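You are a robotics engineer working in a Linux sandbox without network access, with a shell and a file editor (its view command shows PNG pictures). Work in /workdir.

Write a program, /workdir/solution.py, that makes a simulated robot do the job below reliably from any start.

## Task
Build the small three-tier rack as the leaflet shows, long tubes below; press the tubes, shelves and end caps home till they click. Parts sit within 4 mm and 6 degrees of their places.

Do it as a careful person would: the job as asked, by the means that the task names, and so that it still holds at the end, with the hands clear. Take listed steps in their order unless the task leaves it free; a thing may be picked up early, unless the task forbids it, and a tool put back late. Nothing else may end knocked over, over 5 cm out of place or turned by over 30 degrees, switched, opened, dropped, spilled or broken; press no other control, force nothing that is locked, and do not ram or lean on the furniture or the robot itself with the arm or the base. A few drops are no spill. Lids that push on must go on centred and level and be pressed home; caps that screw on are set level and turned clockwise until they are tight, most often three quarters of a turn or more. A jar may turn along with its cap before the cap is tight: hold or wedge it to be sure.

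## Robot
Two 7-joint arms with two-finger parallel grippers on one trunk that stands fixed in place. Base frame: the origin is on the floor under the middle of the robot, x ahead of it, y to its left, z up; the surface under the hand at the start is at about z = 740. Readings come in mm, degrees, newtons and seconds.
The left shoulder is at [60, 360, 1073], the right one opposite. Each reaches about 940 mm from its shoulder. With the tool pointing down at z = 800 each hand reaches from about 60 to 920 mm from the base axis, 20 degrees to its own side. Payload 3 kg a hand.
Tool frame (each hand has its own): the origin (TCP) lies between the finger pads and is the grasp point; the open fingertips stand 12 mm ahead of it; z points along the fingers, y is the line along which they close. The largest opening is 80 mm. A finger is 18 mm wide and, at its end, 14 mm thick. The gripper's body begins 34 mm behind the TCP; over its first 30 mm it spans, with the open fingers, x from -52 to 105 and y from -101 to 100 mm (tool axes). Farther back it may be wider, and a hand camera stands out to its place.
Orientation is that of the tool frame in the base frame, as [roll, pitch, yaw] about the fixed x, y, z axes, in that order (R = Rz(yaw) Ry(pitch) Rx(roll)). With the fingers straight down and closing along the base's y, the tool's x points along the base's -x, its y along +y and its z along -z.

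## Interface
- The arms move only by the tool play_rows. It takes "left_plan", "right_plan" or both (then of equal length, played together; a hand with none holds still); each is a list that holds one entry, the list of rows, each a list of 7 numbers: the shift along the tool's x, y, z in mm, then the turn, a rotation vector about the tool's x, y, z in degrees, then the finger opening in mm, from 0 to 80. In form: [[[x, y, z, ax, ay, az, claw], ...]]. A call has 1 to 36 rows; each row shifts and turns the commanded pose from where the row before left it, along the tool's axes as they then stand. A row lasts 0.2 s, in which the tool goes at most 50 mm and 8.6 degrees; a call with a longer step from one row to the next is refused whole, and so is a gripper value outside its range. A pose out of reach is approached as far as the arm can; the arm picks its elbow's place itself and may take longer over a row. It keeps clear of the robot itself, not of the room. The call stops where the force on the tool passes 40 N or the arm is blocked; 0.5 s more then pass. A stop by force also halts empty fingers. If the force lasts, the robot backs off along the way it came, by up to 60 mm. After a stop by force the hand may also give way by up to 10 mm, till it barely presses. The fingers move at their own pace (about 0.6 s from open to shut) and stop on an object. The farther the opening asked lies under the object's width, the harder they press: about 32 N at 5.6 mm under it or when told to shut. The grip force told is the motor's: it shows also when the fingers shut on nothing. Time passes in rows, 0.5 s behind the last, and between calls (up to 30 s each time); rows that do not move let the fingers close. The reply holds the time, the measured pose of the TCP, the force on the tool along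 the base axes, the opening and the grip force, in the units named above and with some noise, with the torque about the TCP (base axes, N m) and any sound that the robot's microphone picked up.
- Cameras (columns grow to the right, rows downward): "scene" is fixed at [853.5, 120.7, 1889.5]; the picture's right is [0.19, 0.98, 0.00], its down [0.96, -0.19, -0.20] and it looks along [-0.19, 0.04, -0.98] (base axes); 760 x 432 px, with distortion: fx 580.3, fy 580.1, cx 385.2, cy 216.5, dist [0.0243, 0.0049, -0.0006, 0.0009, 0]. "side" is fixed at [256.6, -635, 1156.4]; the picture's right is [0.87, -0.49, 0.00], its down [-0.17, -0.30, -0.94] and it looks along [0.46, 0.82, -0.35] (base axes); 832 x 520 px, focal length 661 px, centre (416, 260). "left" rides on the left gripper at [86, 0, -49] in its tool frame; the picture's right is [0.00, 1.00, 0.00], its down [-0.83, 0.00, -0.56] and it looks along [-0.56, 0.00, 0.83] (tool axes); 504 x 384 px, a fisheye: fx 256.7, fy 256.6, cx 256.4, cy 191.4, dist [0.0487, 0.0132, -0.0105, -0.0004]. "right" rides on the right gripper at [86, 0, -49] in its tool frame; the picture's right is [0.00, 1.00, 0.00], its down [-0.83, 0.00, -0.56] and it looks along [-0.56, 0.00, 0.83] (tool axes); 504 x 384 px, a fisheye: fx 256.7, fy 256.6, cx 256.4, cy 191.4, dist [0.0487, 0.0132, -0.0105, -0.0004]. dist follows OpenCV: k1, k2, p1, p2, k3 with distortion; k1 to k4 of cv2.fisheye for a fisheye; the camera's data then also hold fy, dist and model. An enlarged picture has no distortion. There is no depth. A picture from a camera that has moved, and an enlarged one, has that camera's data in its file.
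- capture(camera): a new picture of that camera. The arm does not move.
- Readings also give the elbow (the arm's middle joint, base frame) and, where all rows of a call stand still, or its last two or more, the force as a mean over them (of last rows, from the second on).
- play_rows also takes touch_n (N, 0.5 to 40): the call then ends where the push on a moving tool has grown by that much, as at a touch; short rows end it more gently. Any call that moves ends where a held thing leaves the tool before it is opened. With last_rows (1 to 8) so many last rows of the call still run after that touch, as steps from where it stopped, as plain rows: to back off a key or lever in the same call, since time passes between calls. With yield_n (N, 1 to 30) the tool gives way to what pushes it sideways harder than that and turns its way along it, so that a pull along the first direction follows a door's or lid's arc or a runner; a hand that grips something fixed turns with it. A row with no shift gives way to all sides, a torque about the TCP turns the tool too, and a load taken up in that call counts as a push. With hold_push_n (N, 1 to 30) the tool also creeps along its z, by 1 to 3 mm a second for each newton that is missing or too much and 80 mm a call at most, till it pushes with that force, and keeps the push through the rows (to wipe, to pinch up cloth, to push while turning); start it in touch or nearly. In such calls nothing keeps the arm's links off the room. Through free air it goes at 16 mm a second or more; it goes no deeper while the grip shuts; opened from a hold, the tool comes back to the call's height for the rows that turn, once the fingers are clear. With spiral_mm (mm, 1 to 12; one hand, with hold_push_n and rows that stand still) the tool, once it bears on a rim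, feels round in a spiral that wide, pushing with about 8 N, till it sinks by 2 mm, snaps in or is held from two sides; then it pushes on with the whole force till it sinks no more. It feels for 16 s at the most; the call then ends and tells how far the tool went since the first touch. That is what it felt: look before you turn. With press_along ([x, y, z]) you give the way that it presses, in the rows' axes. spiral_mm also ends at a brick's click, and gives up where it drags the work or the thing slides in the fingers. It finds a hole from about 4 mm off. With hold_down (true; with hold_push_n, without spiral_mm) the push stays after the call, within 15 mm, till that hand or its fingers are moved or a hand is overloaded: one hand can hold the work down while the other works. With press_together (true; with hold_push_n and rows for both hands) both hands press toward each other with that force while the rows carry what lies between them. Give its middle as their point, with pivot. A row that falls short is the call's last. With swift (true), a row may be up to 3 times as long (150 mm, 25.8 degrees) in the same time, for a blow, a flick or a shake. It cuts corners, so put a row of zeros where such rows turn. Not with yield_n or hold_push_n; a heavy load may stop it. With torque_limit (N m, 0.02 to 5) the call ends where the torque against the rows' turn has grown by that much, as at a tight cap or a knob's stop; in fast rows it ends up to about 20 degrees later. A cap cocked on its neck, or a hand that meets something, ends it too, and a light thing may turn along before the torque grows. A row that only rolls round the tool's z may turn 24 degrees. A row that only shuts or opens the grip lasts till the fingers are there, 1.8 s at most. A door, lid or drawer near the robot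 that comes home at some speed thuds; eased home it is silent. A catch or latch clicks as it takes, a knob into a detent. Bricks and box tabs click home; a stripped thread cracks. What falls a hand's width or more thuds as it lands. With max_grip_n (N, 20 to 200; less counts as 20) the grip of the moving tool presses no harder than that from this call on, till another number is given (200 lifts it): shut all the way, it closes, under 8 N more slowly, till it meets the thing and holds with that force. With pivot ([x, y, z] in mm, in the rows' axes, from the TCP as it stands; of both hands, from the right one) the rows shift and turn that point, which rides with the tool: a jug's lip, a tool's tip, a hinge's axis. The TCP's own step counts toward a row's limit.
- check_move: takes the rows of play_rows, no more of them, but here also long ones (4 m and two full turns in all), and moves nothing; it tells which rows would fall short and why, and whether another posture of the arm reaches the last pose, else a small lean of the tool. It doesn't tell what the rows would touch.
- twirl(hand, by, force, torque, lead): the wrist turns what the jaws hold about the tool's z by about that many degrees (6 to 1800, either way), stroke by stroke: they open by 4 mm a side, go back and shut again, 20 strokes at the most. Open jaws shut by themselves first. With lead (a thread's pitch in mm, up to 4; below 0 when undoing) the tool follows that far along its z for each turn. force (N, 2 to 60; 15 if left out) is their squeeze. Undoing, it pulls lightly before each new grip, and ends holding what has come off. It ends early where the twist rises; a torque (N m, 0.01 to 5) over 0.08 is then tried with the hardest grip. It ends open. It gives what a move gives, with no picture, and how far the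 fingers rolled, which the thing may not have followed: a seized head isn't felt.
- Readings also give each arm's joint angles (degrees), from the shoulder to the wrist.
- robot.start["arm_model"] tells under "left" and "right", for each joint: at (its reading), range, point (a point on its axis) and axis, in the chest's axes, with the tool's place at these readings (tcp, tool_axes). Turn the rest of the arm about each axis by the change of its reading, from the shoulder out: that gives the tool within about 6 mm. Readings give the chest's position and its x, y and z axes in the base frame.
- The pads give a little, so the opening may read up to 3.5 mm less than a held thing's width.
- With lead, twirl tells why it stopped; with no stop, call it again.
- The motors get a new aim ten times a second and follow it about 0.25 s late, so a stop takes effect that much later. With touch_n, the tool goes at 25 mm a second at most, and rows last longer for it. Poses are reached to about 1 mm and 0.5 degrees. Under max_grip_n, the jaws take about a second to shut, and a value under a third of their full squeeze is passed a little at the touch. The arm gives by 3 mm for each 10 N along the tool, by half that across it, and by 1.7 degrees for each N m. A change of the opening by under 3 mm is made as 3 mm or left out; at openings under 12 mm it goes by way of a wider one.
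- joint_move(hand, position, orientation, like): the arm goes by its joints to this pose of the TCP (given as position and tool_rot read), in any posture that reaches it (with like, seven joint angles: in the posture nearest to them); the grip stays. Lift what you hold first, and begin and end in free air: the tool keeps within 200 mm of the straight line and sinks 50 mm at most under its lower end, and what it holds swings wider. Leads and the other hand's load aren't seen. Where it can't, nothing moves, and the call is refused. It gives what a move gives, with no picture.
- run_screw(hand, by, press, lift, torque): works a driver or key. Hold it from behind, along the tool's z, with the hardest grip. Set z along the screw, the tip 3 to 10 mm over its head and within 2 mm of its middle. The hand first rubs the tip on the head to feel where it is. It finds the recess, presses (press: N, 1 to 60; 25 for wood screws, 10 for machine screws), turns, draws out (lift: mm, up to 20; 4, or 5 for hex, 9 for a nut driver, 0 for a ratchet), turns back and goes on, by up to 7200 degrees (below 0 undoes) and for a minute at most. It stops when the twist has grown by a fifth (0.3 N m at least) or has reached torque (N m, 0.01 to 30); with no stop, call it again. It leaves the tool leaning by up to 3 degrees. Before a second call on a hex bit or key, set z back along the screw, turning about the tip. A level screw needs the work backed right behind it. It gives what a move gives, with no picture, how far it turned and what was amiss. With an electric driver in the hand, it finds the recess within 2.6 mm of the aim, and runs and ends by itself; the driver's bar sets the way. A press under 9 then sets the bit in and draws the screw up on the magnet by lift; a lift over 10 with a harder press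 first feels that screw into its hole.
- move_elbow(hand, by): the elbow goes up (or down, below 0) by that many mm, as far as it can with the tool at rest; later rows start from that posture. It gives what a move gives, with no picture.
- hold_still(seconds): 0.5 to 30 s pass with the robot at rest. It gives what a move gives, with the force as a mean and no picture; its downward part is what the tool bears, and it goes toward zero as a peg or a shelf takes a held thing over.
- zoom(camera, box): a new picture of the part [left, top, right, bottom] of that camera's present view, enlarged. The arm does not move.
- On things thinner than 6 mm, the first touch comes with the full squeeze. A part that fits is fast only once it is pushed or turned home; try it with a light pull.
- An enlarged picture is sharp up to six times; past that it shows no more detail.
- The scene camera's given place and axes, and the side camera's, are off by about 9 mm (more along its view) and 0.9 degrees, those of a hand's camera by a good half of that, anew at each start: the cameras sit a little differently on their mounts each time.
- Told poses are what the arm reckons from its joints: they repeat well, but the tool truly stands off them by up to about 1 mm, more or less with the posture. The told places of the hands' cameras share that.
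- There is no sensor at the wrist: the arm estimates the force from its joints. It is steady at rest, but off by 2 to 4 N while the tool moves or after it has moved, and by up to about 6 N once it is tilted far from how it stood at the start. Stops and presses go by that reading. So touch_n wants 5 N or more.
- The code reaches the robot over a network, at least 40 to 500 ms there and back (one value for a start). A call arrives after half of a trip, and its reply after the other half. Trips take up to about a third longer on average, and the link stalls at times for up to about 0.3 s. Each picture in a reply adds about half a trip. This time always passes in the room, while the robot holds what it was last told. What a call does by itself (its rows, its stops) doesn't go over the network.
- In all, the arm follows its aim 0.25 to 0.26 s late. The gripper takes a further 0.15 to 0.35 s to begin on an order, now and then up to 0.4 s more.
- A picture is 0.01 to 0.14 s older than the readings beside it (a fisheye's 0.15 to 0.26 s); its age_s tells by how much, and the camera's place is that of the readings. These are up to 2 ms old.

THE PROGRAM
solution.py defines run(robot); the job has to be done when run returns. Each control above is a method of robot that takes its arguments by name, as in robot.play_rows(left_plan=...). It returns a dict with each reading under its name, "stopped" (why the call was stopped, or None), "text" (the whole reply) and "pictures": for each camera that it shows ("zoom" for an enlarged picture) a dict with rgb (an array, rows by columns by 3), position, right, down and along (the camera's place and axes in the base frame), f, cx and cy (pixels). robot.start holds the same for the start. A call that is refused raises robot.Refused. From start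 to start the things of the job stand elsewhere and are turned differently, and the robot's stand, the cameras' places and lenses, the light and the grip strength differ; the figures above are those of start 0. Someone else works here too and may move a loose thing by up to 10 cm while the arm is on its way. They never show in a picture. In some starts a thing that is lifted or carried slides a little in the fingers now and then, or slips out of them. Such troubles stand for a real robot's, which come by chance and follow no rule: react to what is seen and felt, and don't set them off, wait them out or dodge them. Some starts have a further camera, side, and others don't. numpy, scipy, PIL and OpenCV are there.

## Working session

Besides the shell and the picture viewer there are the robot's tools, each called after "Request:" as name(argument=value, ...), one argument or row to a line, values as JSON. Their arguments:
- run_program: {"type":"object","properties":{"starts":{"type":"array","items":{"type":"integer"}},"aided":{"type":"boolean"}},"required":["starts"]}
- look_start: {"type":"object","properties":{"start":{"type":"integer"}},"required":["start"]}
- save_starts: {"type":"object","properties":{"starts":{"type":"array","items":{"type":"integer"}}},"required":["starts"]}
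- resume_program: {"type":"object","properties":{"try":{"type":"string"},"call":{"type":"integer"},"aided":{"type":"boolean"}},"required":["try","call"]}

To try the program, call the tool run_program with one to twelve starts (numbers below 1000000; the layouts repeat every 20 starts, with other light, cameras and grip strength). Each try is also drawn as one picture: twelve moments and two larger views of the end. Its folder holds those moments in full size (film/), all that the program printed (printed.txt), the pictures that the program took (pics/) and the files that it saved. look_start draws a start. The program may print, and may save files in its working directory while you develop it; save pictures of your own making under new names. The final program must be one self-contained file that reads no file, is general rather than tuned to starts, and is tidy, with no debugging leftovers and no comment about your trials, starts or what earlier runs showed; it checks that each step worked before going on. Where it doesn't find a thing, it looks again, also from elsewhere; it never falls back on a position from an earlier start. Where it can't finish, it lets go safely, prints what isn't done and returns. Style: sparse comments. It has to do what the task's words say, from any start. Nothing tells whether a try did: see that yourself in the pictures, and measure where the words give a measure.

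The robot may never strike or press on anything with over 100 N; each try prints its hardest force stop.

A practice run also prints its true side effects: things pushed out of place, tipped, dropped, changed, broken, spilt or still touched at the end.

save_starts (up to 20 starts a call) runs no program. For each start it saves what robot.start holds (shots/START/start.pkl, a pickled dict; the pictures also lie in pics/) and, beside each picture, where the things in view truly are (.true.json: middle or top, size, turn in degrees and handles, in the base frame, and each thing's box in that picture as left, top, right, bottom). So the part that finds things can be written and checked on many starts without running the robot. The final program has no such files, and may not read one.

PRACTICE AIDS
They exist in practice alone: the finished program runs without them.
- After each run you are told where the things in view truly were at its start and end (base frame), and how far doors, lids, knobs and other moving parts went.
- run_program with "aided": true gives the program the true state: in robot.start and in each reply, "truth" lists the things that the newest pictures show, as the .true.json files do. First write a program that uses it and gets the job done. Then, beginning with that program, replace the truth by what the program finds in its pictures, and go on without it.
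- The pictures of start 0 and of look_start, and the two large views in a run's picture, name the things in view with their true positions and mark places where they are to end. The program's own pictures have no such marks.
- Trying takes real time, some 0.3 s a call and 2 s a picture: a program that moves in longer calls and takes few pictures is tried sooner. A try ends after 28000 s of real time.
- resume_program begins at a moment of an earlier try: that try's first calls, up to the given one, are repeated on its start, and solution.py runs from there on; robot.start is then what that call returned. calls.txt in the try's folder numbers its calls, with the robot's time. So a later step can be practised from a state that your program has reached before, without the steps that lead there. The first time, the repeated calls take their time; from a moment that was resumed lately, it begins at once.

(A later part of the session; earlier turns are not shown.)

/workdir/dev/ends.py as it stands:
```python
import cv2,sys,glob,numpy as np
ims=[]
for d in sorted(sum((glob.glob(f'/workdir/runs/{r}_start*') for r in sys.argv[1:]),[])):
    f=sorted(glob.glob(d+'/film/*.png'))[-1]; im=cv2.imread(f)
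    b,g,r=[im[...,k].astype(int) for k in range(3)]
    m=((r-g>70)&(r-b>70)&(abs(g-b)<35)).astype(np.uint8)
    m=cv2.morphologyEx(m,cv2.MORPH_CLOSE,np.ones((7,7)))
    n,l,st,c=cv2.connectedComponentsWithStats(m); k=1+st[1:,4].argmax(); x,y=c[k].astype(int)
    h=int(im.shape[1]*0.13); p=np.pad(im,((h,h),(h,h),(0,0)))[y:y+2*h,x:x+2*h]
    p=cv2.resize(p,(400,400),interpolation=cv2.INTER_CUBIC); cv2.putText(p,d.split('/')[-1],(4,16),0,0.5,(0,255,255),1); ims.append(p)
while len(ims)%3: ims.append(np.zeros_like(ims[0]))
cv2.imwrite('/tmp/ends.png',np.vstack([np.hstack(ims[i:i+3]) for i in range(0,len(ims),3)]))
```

View /tmp/ends.png

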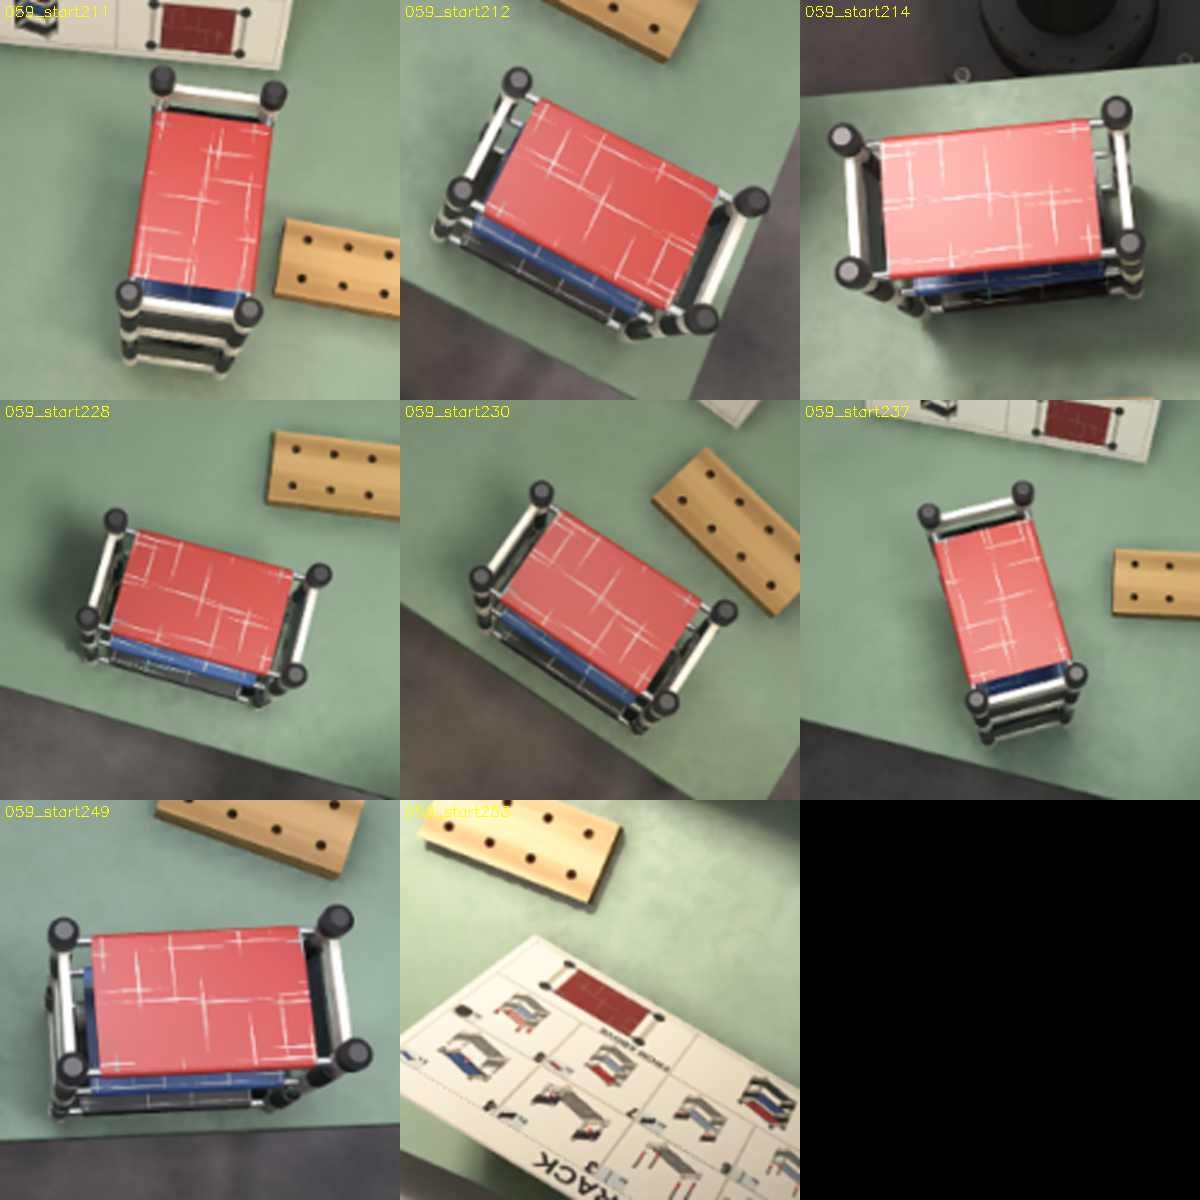

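```bash
cd /workdir; ls runs/059_start253/film; cat dev/moved.py | head -40; f=$(ls runs/059_start253/film/* | grep -v json); echo $f | wc -w
```

```text
00_0s.png
01_35s.png
02_65s.png
03_135s.png
04_194s.png
05_296s.png
06_366s.png
07_507s.png
08_698s.png
09_913s.png
10_1013s.png
11_1156s.png
# how far the leaflet and the block moved between the first and last film frames (pixels of the scene camera)
import cv2,sys,glob,numpy as np
def leaflet_shift(a,b):
    sift=cv2.SIFT_create(3000)
    g=[cv2.cvtColor(cv2.resize(i,None,fx=1.5,fy=1.5),cv2.COLOR_BGR2GRAY) for i in (a,b)]
    (ka,da),(kb,db)=[sift.detectAndCompute(i,None) for i in g]
    m=[x for x,y in cv2.BFMatcher().knnMatch(da,db,2) if x.distance<0.7*y.distance]
    p=np.array([ka[x.queryIdx].pt for x in m])/1.5; q=np.array([kb[x.trainIdx].pt for x in m])/1.5
    d=np.linalg.norm(p-q,axis=1)
    # the leaflet is the densest cluster of matches
    dens=(np.linalg.norm(p[:,None]-p[None],axis=2)<45).sum(1); k=dens.argmax(); near=np.linalg.norm(p-p[k],axis=1)<60
    return near.sum(),np.median(d[near]),p[k].round()
def block(a):
    b,g,r=[a[...,k].astype(float)+5 for k in range(3)]
    m=((r/g>1.1)&(r/g<1.55)&(g/b>1.3)&(r>120)).astype(np.uint8); m=cv2.morphologyEx(m,cv2.MORPH_CLOSE,np.ones((7,7))); m=cv2.morphologyEx(m,cv2.MORPH_OPEN,np.ones((5,5)))
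    return m
for d in sorted(sum((glob.glob(f'/workdir/runs/{r}_start*') for r in sys.argv[1:]),[])):
    f=sorted(glob.glob(d+'/film/*.png'))
    if len(f)<6: continue
    b=cv2.imread(f[-1]); res=[leaflet_shift(cv2.imread(x),b) for x in f[:3]]; n,s,p=max(res,key=lambda r:r[0])
    mb=block(b); iou=max((block(cv2.imread(x))&mb).sum()/max((block(cv2.imread(x))|mb).sum(),1) for x in f[:3])
    if s>0.6 or n<25 or iou<0.75 or '-v' in sys.argv: print(d.split('/')[-1],n,round(s,1),p,'block iou',round(iou,2))
12
```

View /workdir/runs/059_start253/film.png

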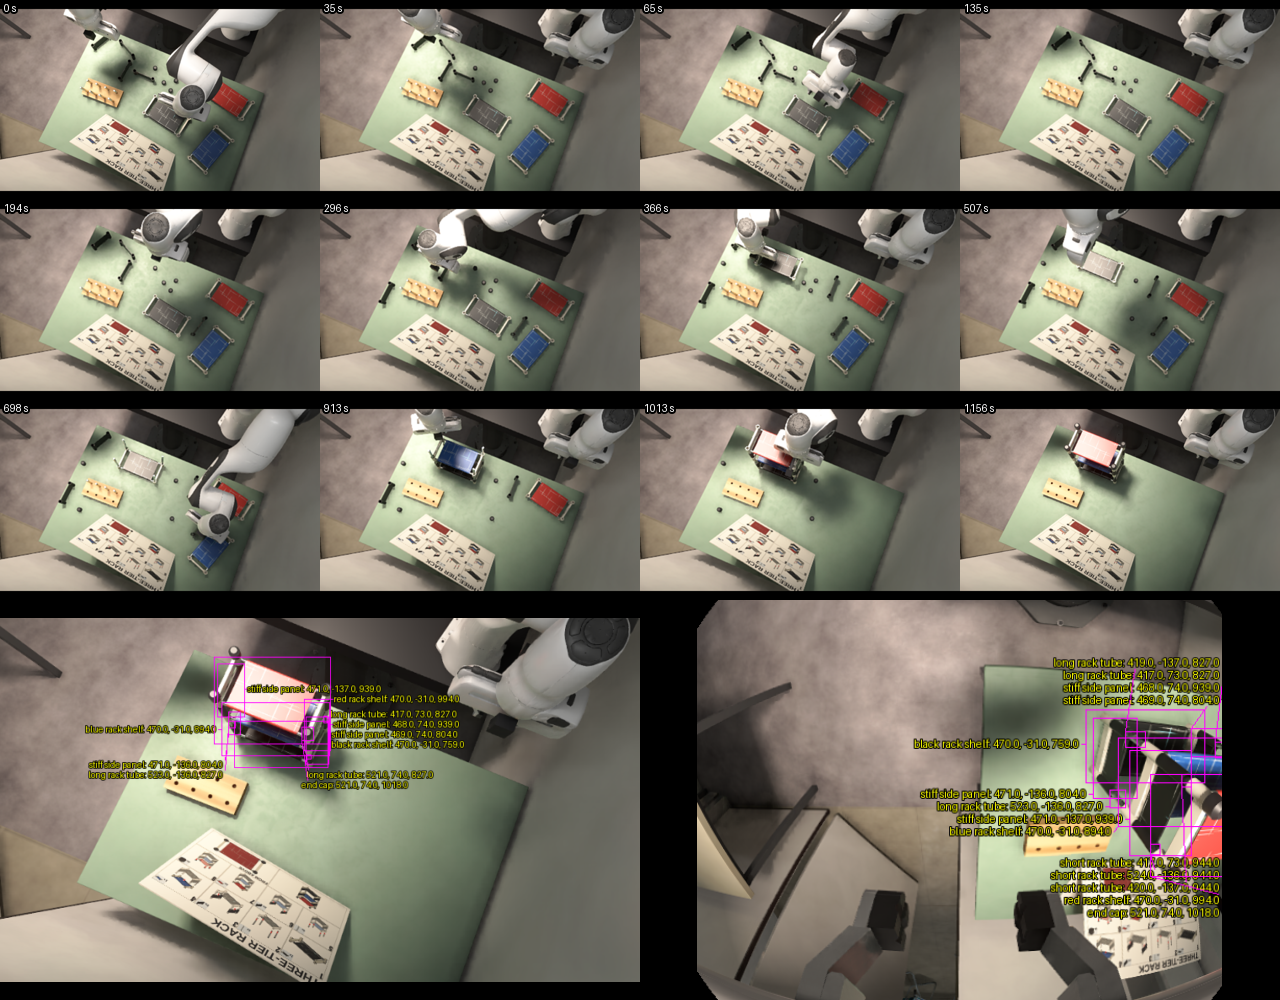

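```bash
cd /workdir; python3 -c "
import cv2,numpy as np
a=cv2.imread('runs/059_start253/film/11_1156s.png'); b=cv2.imread('runs/059_start253/film/01_35s.png'); print(a.shape)
cv2.imwrite('/tmp/t.png',np.hstack([cv2.resize(i[20:260,180:420],None,fx=3,fy=3,interpolation=cv2.INTER_CUBIC) for i in (b,a)]))"
```

```text
(400, 640, 3)
```

View /tmp/t.png

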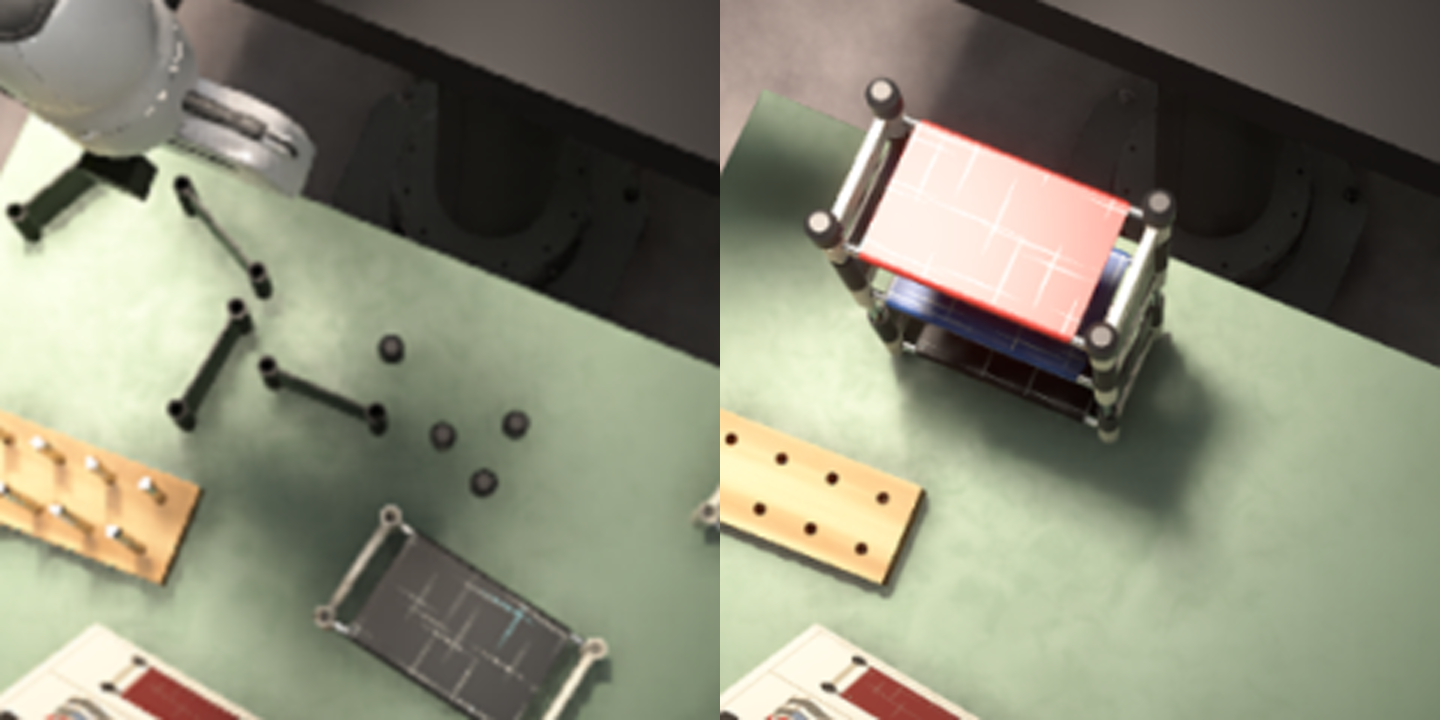

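Request:
run_program(
  starts=[235,216,218,219],
)

```text
start 235: the program ran to its end; ended at 927 s after 452 calls; force stops 0; side effects: none; picture: runs/060_start235/film.png
truly, at the start (base frame, mm): black rack shelf middle [526.0, 177.0, 759.0], turned 100.0 degrees; stiff side panel middle [329.0, -155.0, 766.0], turned -180.0 degrees; stiff side panel middle [407.0, -20.0, 766.0], turned 126.0 degrees; stiff side panel middle [448.0, -144.0, 766.0], turned 114.0 degrees; stiff side panel middle [511.0, -23.0, 766.0], turned -6.0 degrees; long rack tube middle [709.0, -143.0, 807.0], turned -111.0 degrees; long rack tube middle [692.0, -188.0, 807.0], turned -111.0 degrees; long rack tube middle [675.0, -233.0, 807.0], turned -111.0 degrees; long rack tube middle [658.0, -278.0, 807.0], turned -111.0 degrees; blue rack shelf middle [724.0, 464.0, 759.0], turned 89.0 degrees; short rack tube middle [665.0, -126.0, 790.0], turned -111.0 degrees; short rack tube middle [647.0, -171.0, 790.0], turned -111.0 degrees; short rack tube middle [630.0, -216.0, 790.0], turned -111.0 degrees; short rack tube middle [613.0, -260.0, 790.0], turned -111.0 degrees; red rack shelf middle [428.0, 462.0, 759.0], turned -92.0 degrees; end cap middle [394.0, 270.0, 750.0], turned -19.0 degrees
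truly, at the end (base frame, mm): black rack shelf middle [507.0, 17.0, 759.0], turned 75.0 degrees; stiff side panel middle [534.0, 118.0, 804.0], turned -105.0 degrees; stiff side panel middle [479.0, -85.0, 939.0], turned 75.0 degrees; stiff side panel middle [481.0, -85.0, 804.0], turned 75.0 degrees; stiff side panel middle [534.0, 118.0, 939.0], turned 75.0 degrees; long rack tube middle [585.0, 104.0, 827.0], turned -96.0 degrees; long rack tube middle [484.0, 131.0, 827.0], turned -96.0 degrees; long rack tube middle [530.0, -98.0, 827.0], turned -117.0 degrees; long rack tube middle [430.0, -71.0, 827.0], turned -75.0 degrees; blue rack shelf middle [507.0, 17.0, 894.0], turned 75.0 degrees; short rack tube middle [530.0, -98.0, 944.0], turned -145.0 degrees; short rack tube middle [430.0, -72.0, 944.0], turned -94.0 degrees; short rack tube middle [584.0, 105.0, 944.0], turned -125.0 degrees; short rack tube middle [484.0, 131.0, 944.0], turned -84.0 degrees; red rack shelf middle [507.0, 17.0, 994.0], turned -105.0 degrees; end cap middle [484.0, 131.0, 1018.0], turned -33.0 degrees
Trouble: the black shelf isn't where it was
The rack is built.

start 216: the program ran to its end; ended at 770 s after 404 calls; force stops 0; side effects: none; picture: runs/060_start216/film.png
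truly, at the start (base frame, mm): black rack shelf middle [666.0, 102.0, 759.0], turned -90.0 degrees; stiff side panel middle [513.0, -69.0, 766.0], turned 122.0 degrees; stiff side panel middle [814.0, -278.0, 766.0], turned 177.0 degrees; stiff side panel middle [510.0, -328.0, 766.0], turned -73.0 degrees; stiff side panel middle [530.0, 70.0, 766.0], turned -120.0 degrees; long rack tube middle [668.0, -133.0, 807.0], turned -89.0 degrees; long rack tube middle [668.0, -181.0, 807.0], turned -89.0 degrees; long rack tube middle [669.0, -229.0, 807.0], turned -89.0 degrees; long rack tube middle [669.0, -277.0, 807.0], turned -89.0 degrees; blue rack shelf middle [634.0, 424.0, 759.0], turned -85.0 degrees; short rack tube middle [620.0, -134.0, 790.0], turned -89.0 degrees; short rack tube middle [620.0, -182.0, 790.0], turned -89.0 degrees; short rack tube middle [621.0, -230.0, 790.0], turned -89.0 degrees; short rack tube middle [621.0, -278.0, 790.0], turned -89.0 degrees; red rack shelf middle [462.0, 429.0, 759.0], turned -98.0 degrees; end cap middle [477.0, 221.0, 750.0], turned 141.0 degrees
truly, at the end (base frame, mm): black rack shelf middle [489.0, 0.0, 759.0], turned -135.0 degrees; stiff side panel middle [564.0, 74.0, 804.0], turned 45.0 degrees; stiff side panel middle [415.0, -74.0, 804.0], turned 45.0 degrees; stiff side panel middle [416.0, -73.0, 939.0], turned -135.0 degrees; stiff side panel middle [564.0, 74.0, 939.0], turned -135.0 degrees; long rack tube middle [601.0, 37.0, 827.0], turned -105.0 degrees; long rack tube middle [527.0, 111.0, 827.0], turned -66.0 degrees; long rack tube middle [452.0, -111.0, 827.0], turned -106.0 degrees; long rack tube middle [378.0, -37.0, 827.0], turned -86.0 degrees; blue rack shelf middle [489.0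, 0.0, 894.0], turned -135.0 degrees; short rack tube middle [601.0, 37.0, 944.0], turned -106.0 degrees; short rack tube middle [527.0, 111.0, 944.0], turned -66.0 degrees; short rack tube middle [452.0, -111.0, 944.0], turned -106.0 degrees; short rack tube middle [378.0, -37.0, 944.0], turned -26.0 degrees; red rack shelf middle [489.0, 0.0, 994.0], turned -135.0 degrees; end cap middle [378.0, -37.0, 1018.0], turned 106.0 degrees
The rack is built.

start 218: the program ran to its end; ended at 955 s after 452 calls; force stops 0; side effects: none; picture: runs/060_start218/film.png
truly, at the start (base frame, mm): black rack shelf middle [689.0, 132.0, 759.0], turned -91.0 degrees; stiff side panel middle [592.0, -170.0, 766.0], turned 6.0 degrees; stiff side panel middle [566.0, -77.0, 766.0], turned 95.0 degrees; stiff side panel middle [460.0, -129.0, 766.0], turned -5.0 degrees; stiff side panel middle [531.0, -268.0, 766.0], turned -13.0 degrees; long rack tube middle [782.0, -89.0, 807.0], turned -70.0 degrees; long rack tube middle [798.0, -134.0, 807.0], turned -70.0 degrees; long rack tube middle [814.0, -179.0, 807.0], turned -70.0 degrees; long rack tube middle [831.0, -224.0, 807.0], turned -70.0 degrees; blue rack shelf middle [791.0, 414.0, 759.0], turned -111.0 degrees; short rack tube middle [737.0, -105.0, 790.0], turned -70.0 degrees; short rack tube middle [753.0, -150.0, 790.0], turned -70.0 degrees; short rack tube middle [769.0, -195.0, 790.0], turned -70.0 degrees; short rack tube middle [785.0, -240.0, 790.0], turned -70.0 degrees; red rack shelf middle [591.0, 430.0, 759.0], turned -87.0 degrees; end cap middle [492.0, 280.0, 750.0], turned 13.0 degrees
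truly, at the end (base frame, mm): black rack shelf middle [542.0, 1.0, 759.0], turned -90.0 degrees; stiff side panel middle [542.0, -103.0, 939.0], turned -90.0 degrees; stiff side panel middle [543.0, 106.0, 939.0], turned 90.0 degrees; stiff side panel middle [542.0, 108.0, 804.0], turned -90.0 degrees; stiff side panel middle [542.0, -103.0, 804.0], turned -90.0 degrees; long rack tube middle [594.0, 106.0, 827.0], turned -101.0 degrees; long rack tube middle [490.0, 107.0, 827.0], turned -1.0 degrees; long rack tube middle [594.0, -104.0, 827.0], turned -30.0 degrees; long rack tube middle [490.0, -103.0, 827.0], turned -48.0 degrees; blue rack shelf middle [542.0, 1.0, 894.0], turned -90.0 degrees; short rack tube middle [490.0, -103.0, 944.0], turned -60.0 degrees; short rack tube middle [594.0, -104.0, 944.0], turned -8.0 degrees; short rack tube middle [490.0, 107.0, 944.0], turned 12.0 degrees; short rack tube middle [594.0, 106.0, 944.0], turned 12.0 degrees; red rack shelf middle [542.0, 1.0, 994.0], turned -90.0 degrees; end cap middle [594.0, 106.0, 1018.0], turned 13.0 degrees
Trouble: the red shelf isn't where it was
The rack is built.

start 219: the program ran to its end; ended at 924 s after 465 calls; force stops 0; side effects: none; picture: runs/060_start219/film.png
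truly, at the start (base frame, mm): black rack shelf middle [716.0, 186.0, 759.0], turned -6.0 degrees; stiff side panel middle [584.0, -64.0, 766.0], turned 61.0 degrees; stiff side panel middle [709.0, 53.0, 766.0], turned 77.0 degrees; stiff side panel middle [544.0, -148.0, 766.0], turned -111.0 degrees; stiff side panel middle [628.0, -274.0, 766.0], turned 83.0 degrees; long rack tube middle [830.0, -92.0, 807.0], turned -101.0 degrees; long rack tube middle [821.0, -139.0, 807.0], turned -101.0 degrees; long rack tube middle [812.0, -186.0, 807.0], turned -101.0 degrees; long rack tube middle [803.0, -233.0, 807.0], turned -101.0 degrees; blue rack shelf middle [786.0, 463.0, 759.0], turned 103.0 degrees; short rack tube middle [783.0, -83.0, 790.0], turned -101.0 degrees; short rack tube middle [774.0, -130.0, 790.0], turned -101.0 degrees; short rack tube middle [765.0, -177.0, 790.0], turned -101.0 degrees; short rack tube middle [756.0, -224.0, 790.0], turned -101.0 degrees; red rack shelf middle [613.0, 437.0, 759.0], turned -85.0 degrees; end cap middle [525.0, 230.0, 750.0], turned 10.0 degrees
truly, at the end (base frame, mm): black rack shelf middle [583.0, -34.0, 759.0], turned 76.0 degrees; stiff side panel middle [609.0, 67.0, 939.0], turned 76.0 degrees; stiff side panel middle [609.0, 68.0, 804.0], turned 76.0 degrees; stiff side panel middle [559.0, -136.0, 939.0], turned -104.0 degrees; stiff side panel middle [558.0, -136.0, 804.0], turned 76.0 degrees; long rack tube middle [508.0, -124.0, 827.0], turned -95.0 degrees; long rack tube middle [609.0, -149.0, 827.0], turned -103.0 degrees; long rack tube middle [558.0, 80.0, 827.0], turned -84.0 degrees; long rack tube middle [659.0, 55.0, 827.0], turned -106.0 degrees; blue rack shelf middle [583.0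, -34.0, 894.0], turned 76.0 degrees; short rack tube middle [508.0, -124.0, 944.0], turned -94.0 degrees; short rack tube middle [609.0, -148.0, 944.0], turned -124.0 degrees; short rack tube middle [659.0, 55.0, 944.0], turned -105.0 degrees; short rack tube middle [558.0, 80.0, 944.0], turned -83.0 degrees; red rack shelf middle [583.0, -34.0, 994.0], turned -104.0 degrees; end cap middle [508.0, -124.0, 1018.0], turned 27.0 degrees
Trouble: the end cap isn't where it was
The rack is built.
```

```bash
cd /workdir; OMP_NUM_THREADS=1 timeout 120 python3 dev/moved.py 060 -v; python3 dev/ends.py 060; md5sum solution.py dev/final_058.py; cat runs/05[89]*/printed.txt runs/060*/printed.txt | sort | uniq -c; grep -l "isn't where" runs/05[89]*/printed.txt runs/060*/printed.txt | wc -l; grep -c -E "open\(|pickle|truth|imread|imwrite" solution.py
```

```text
060_start216 234 0.0 [322.  58.] block iou 0.96
060_start218 298 0.0 [183. 159.] block iou 0.9
060_start219 221 0.0 [339.  78.] block iou 0.97
060_start235 201 0.0 [269.  63.] block iou 0.97
07e51856bdc11c07380daf78e3495be8  solution.py
07e51856bdc11c07380daf78e3495be8  dev/final_058.py
     20 The rack is built.
      1 Trouble: the black shelf isn't where it was
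      1 Trouble: the blue shelf isn't where it was
      6 Trouble: the end cap isn't where it was
      3 Trouble: the end cap left the fingers
      1 Trouble: the long tube left the fingers
      2 Trouble: the red shelf isn't where it was
      1 Trouble: the side panel left the fingers
10
0
```

View /tmp/ends.png

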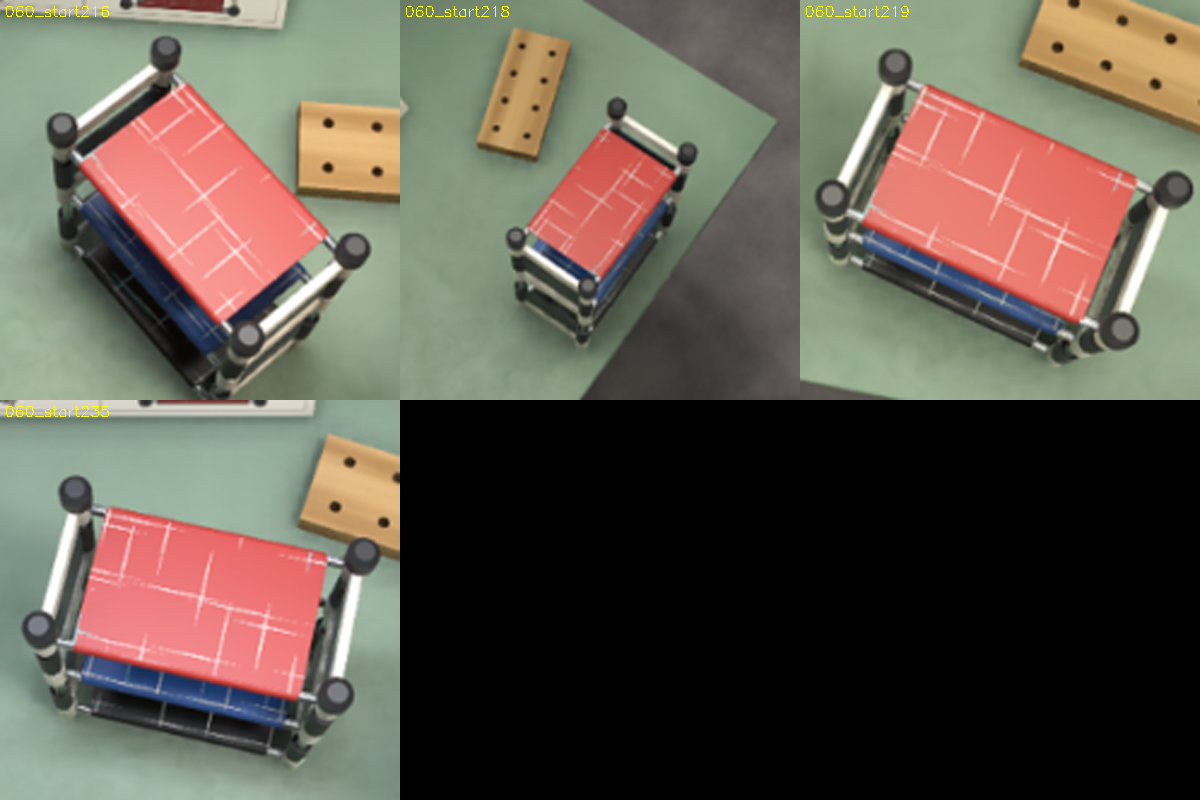

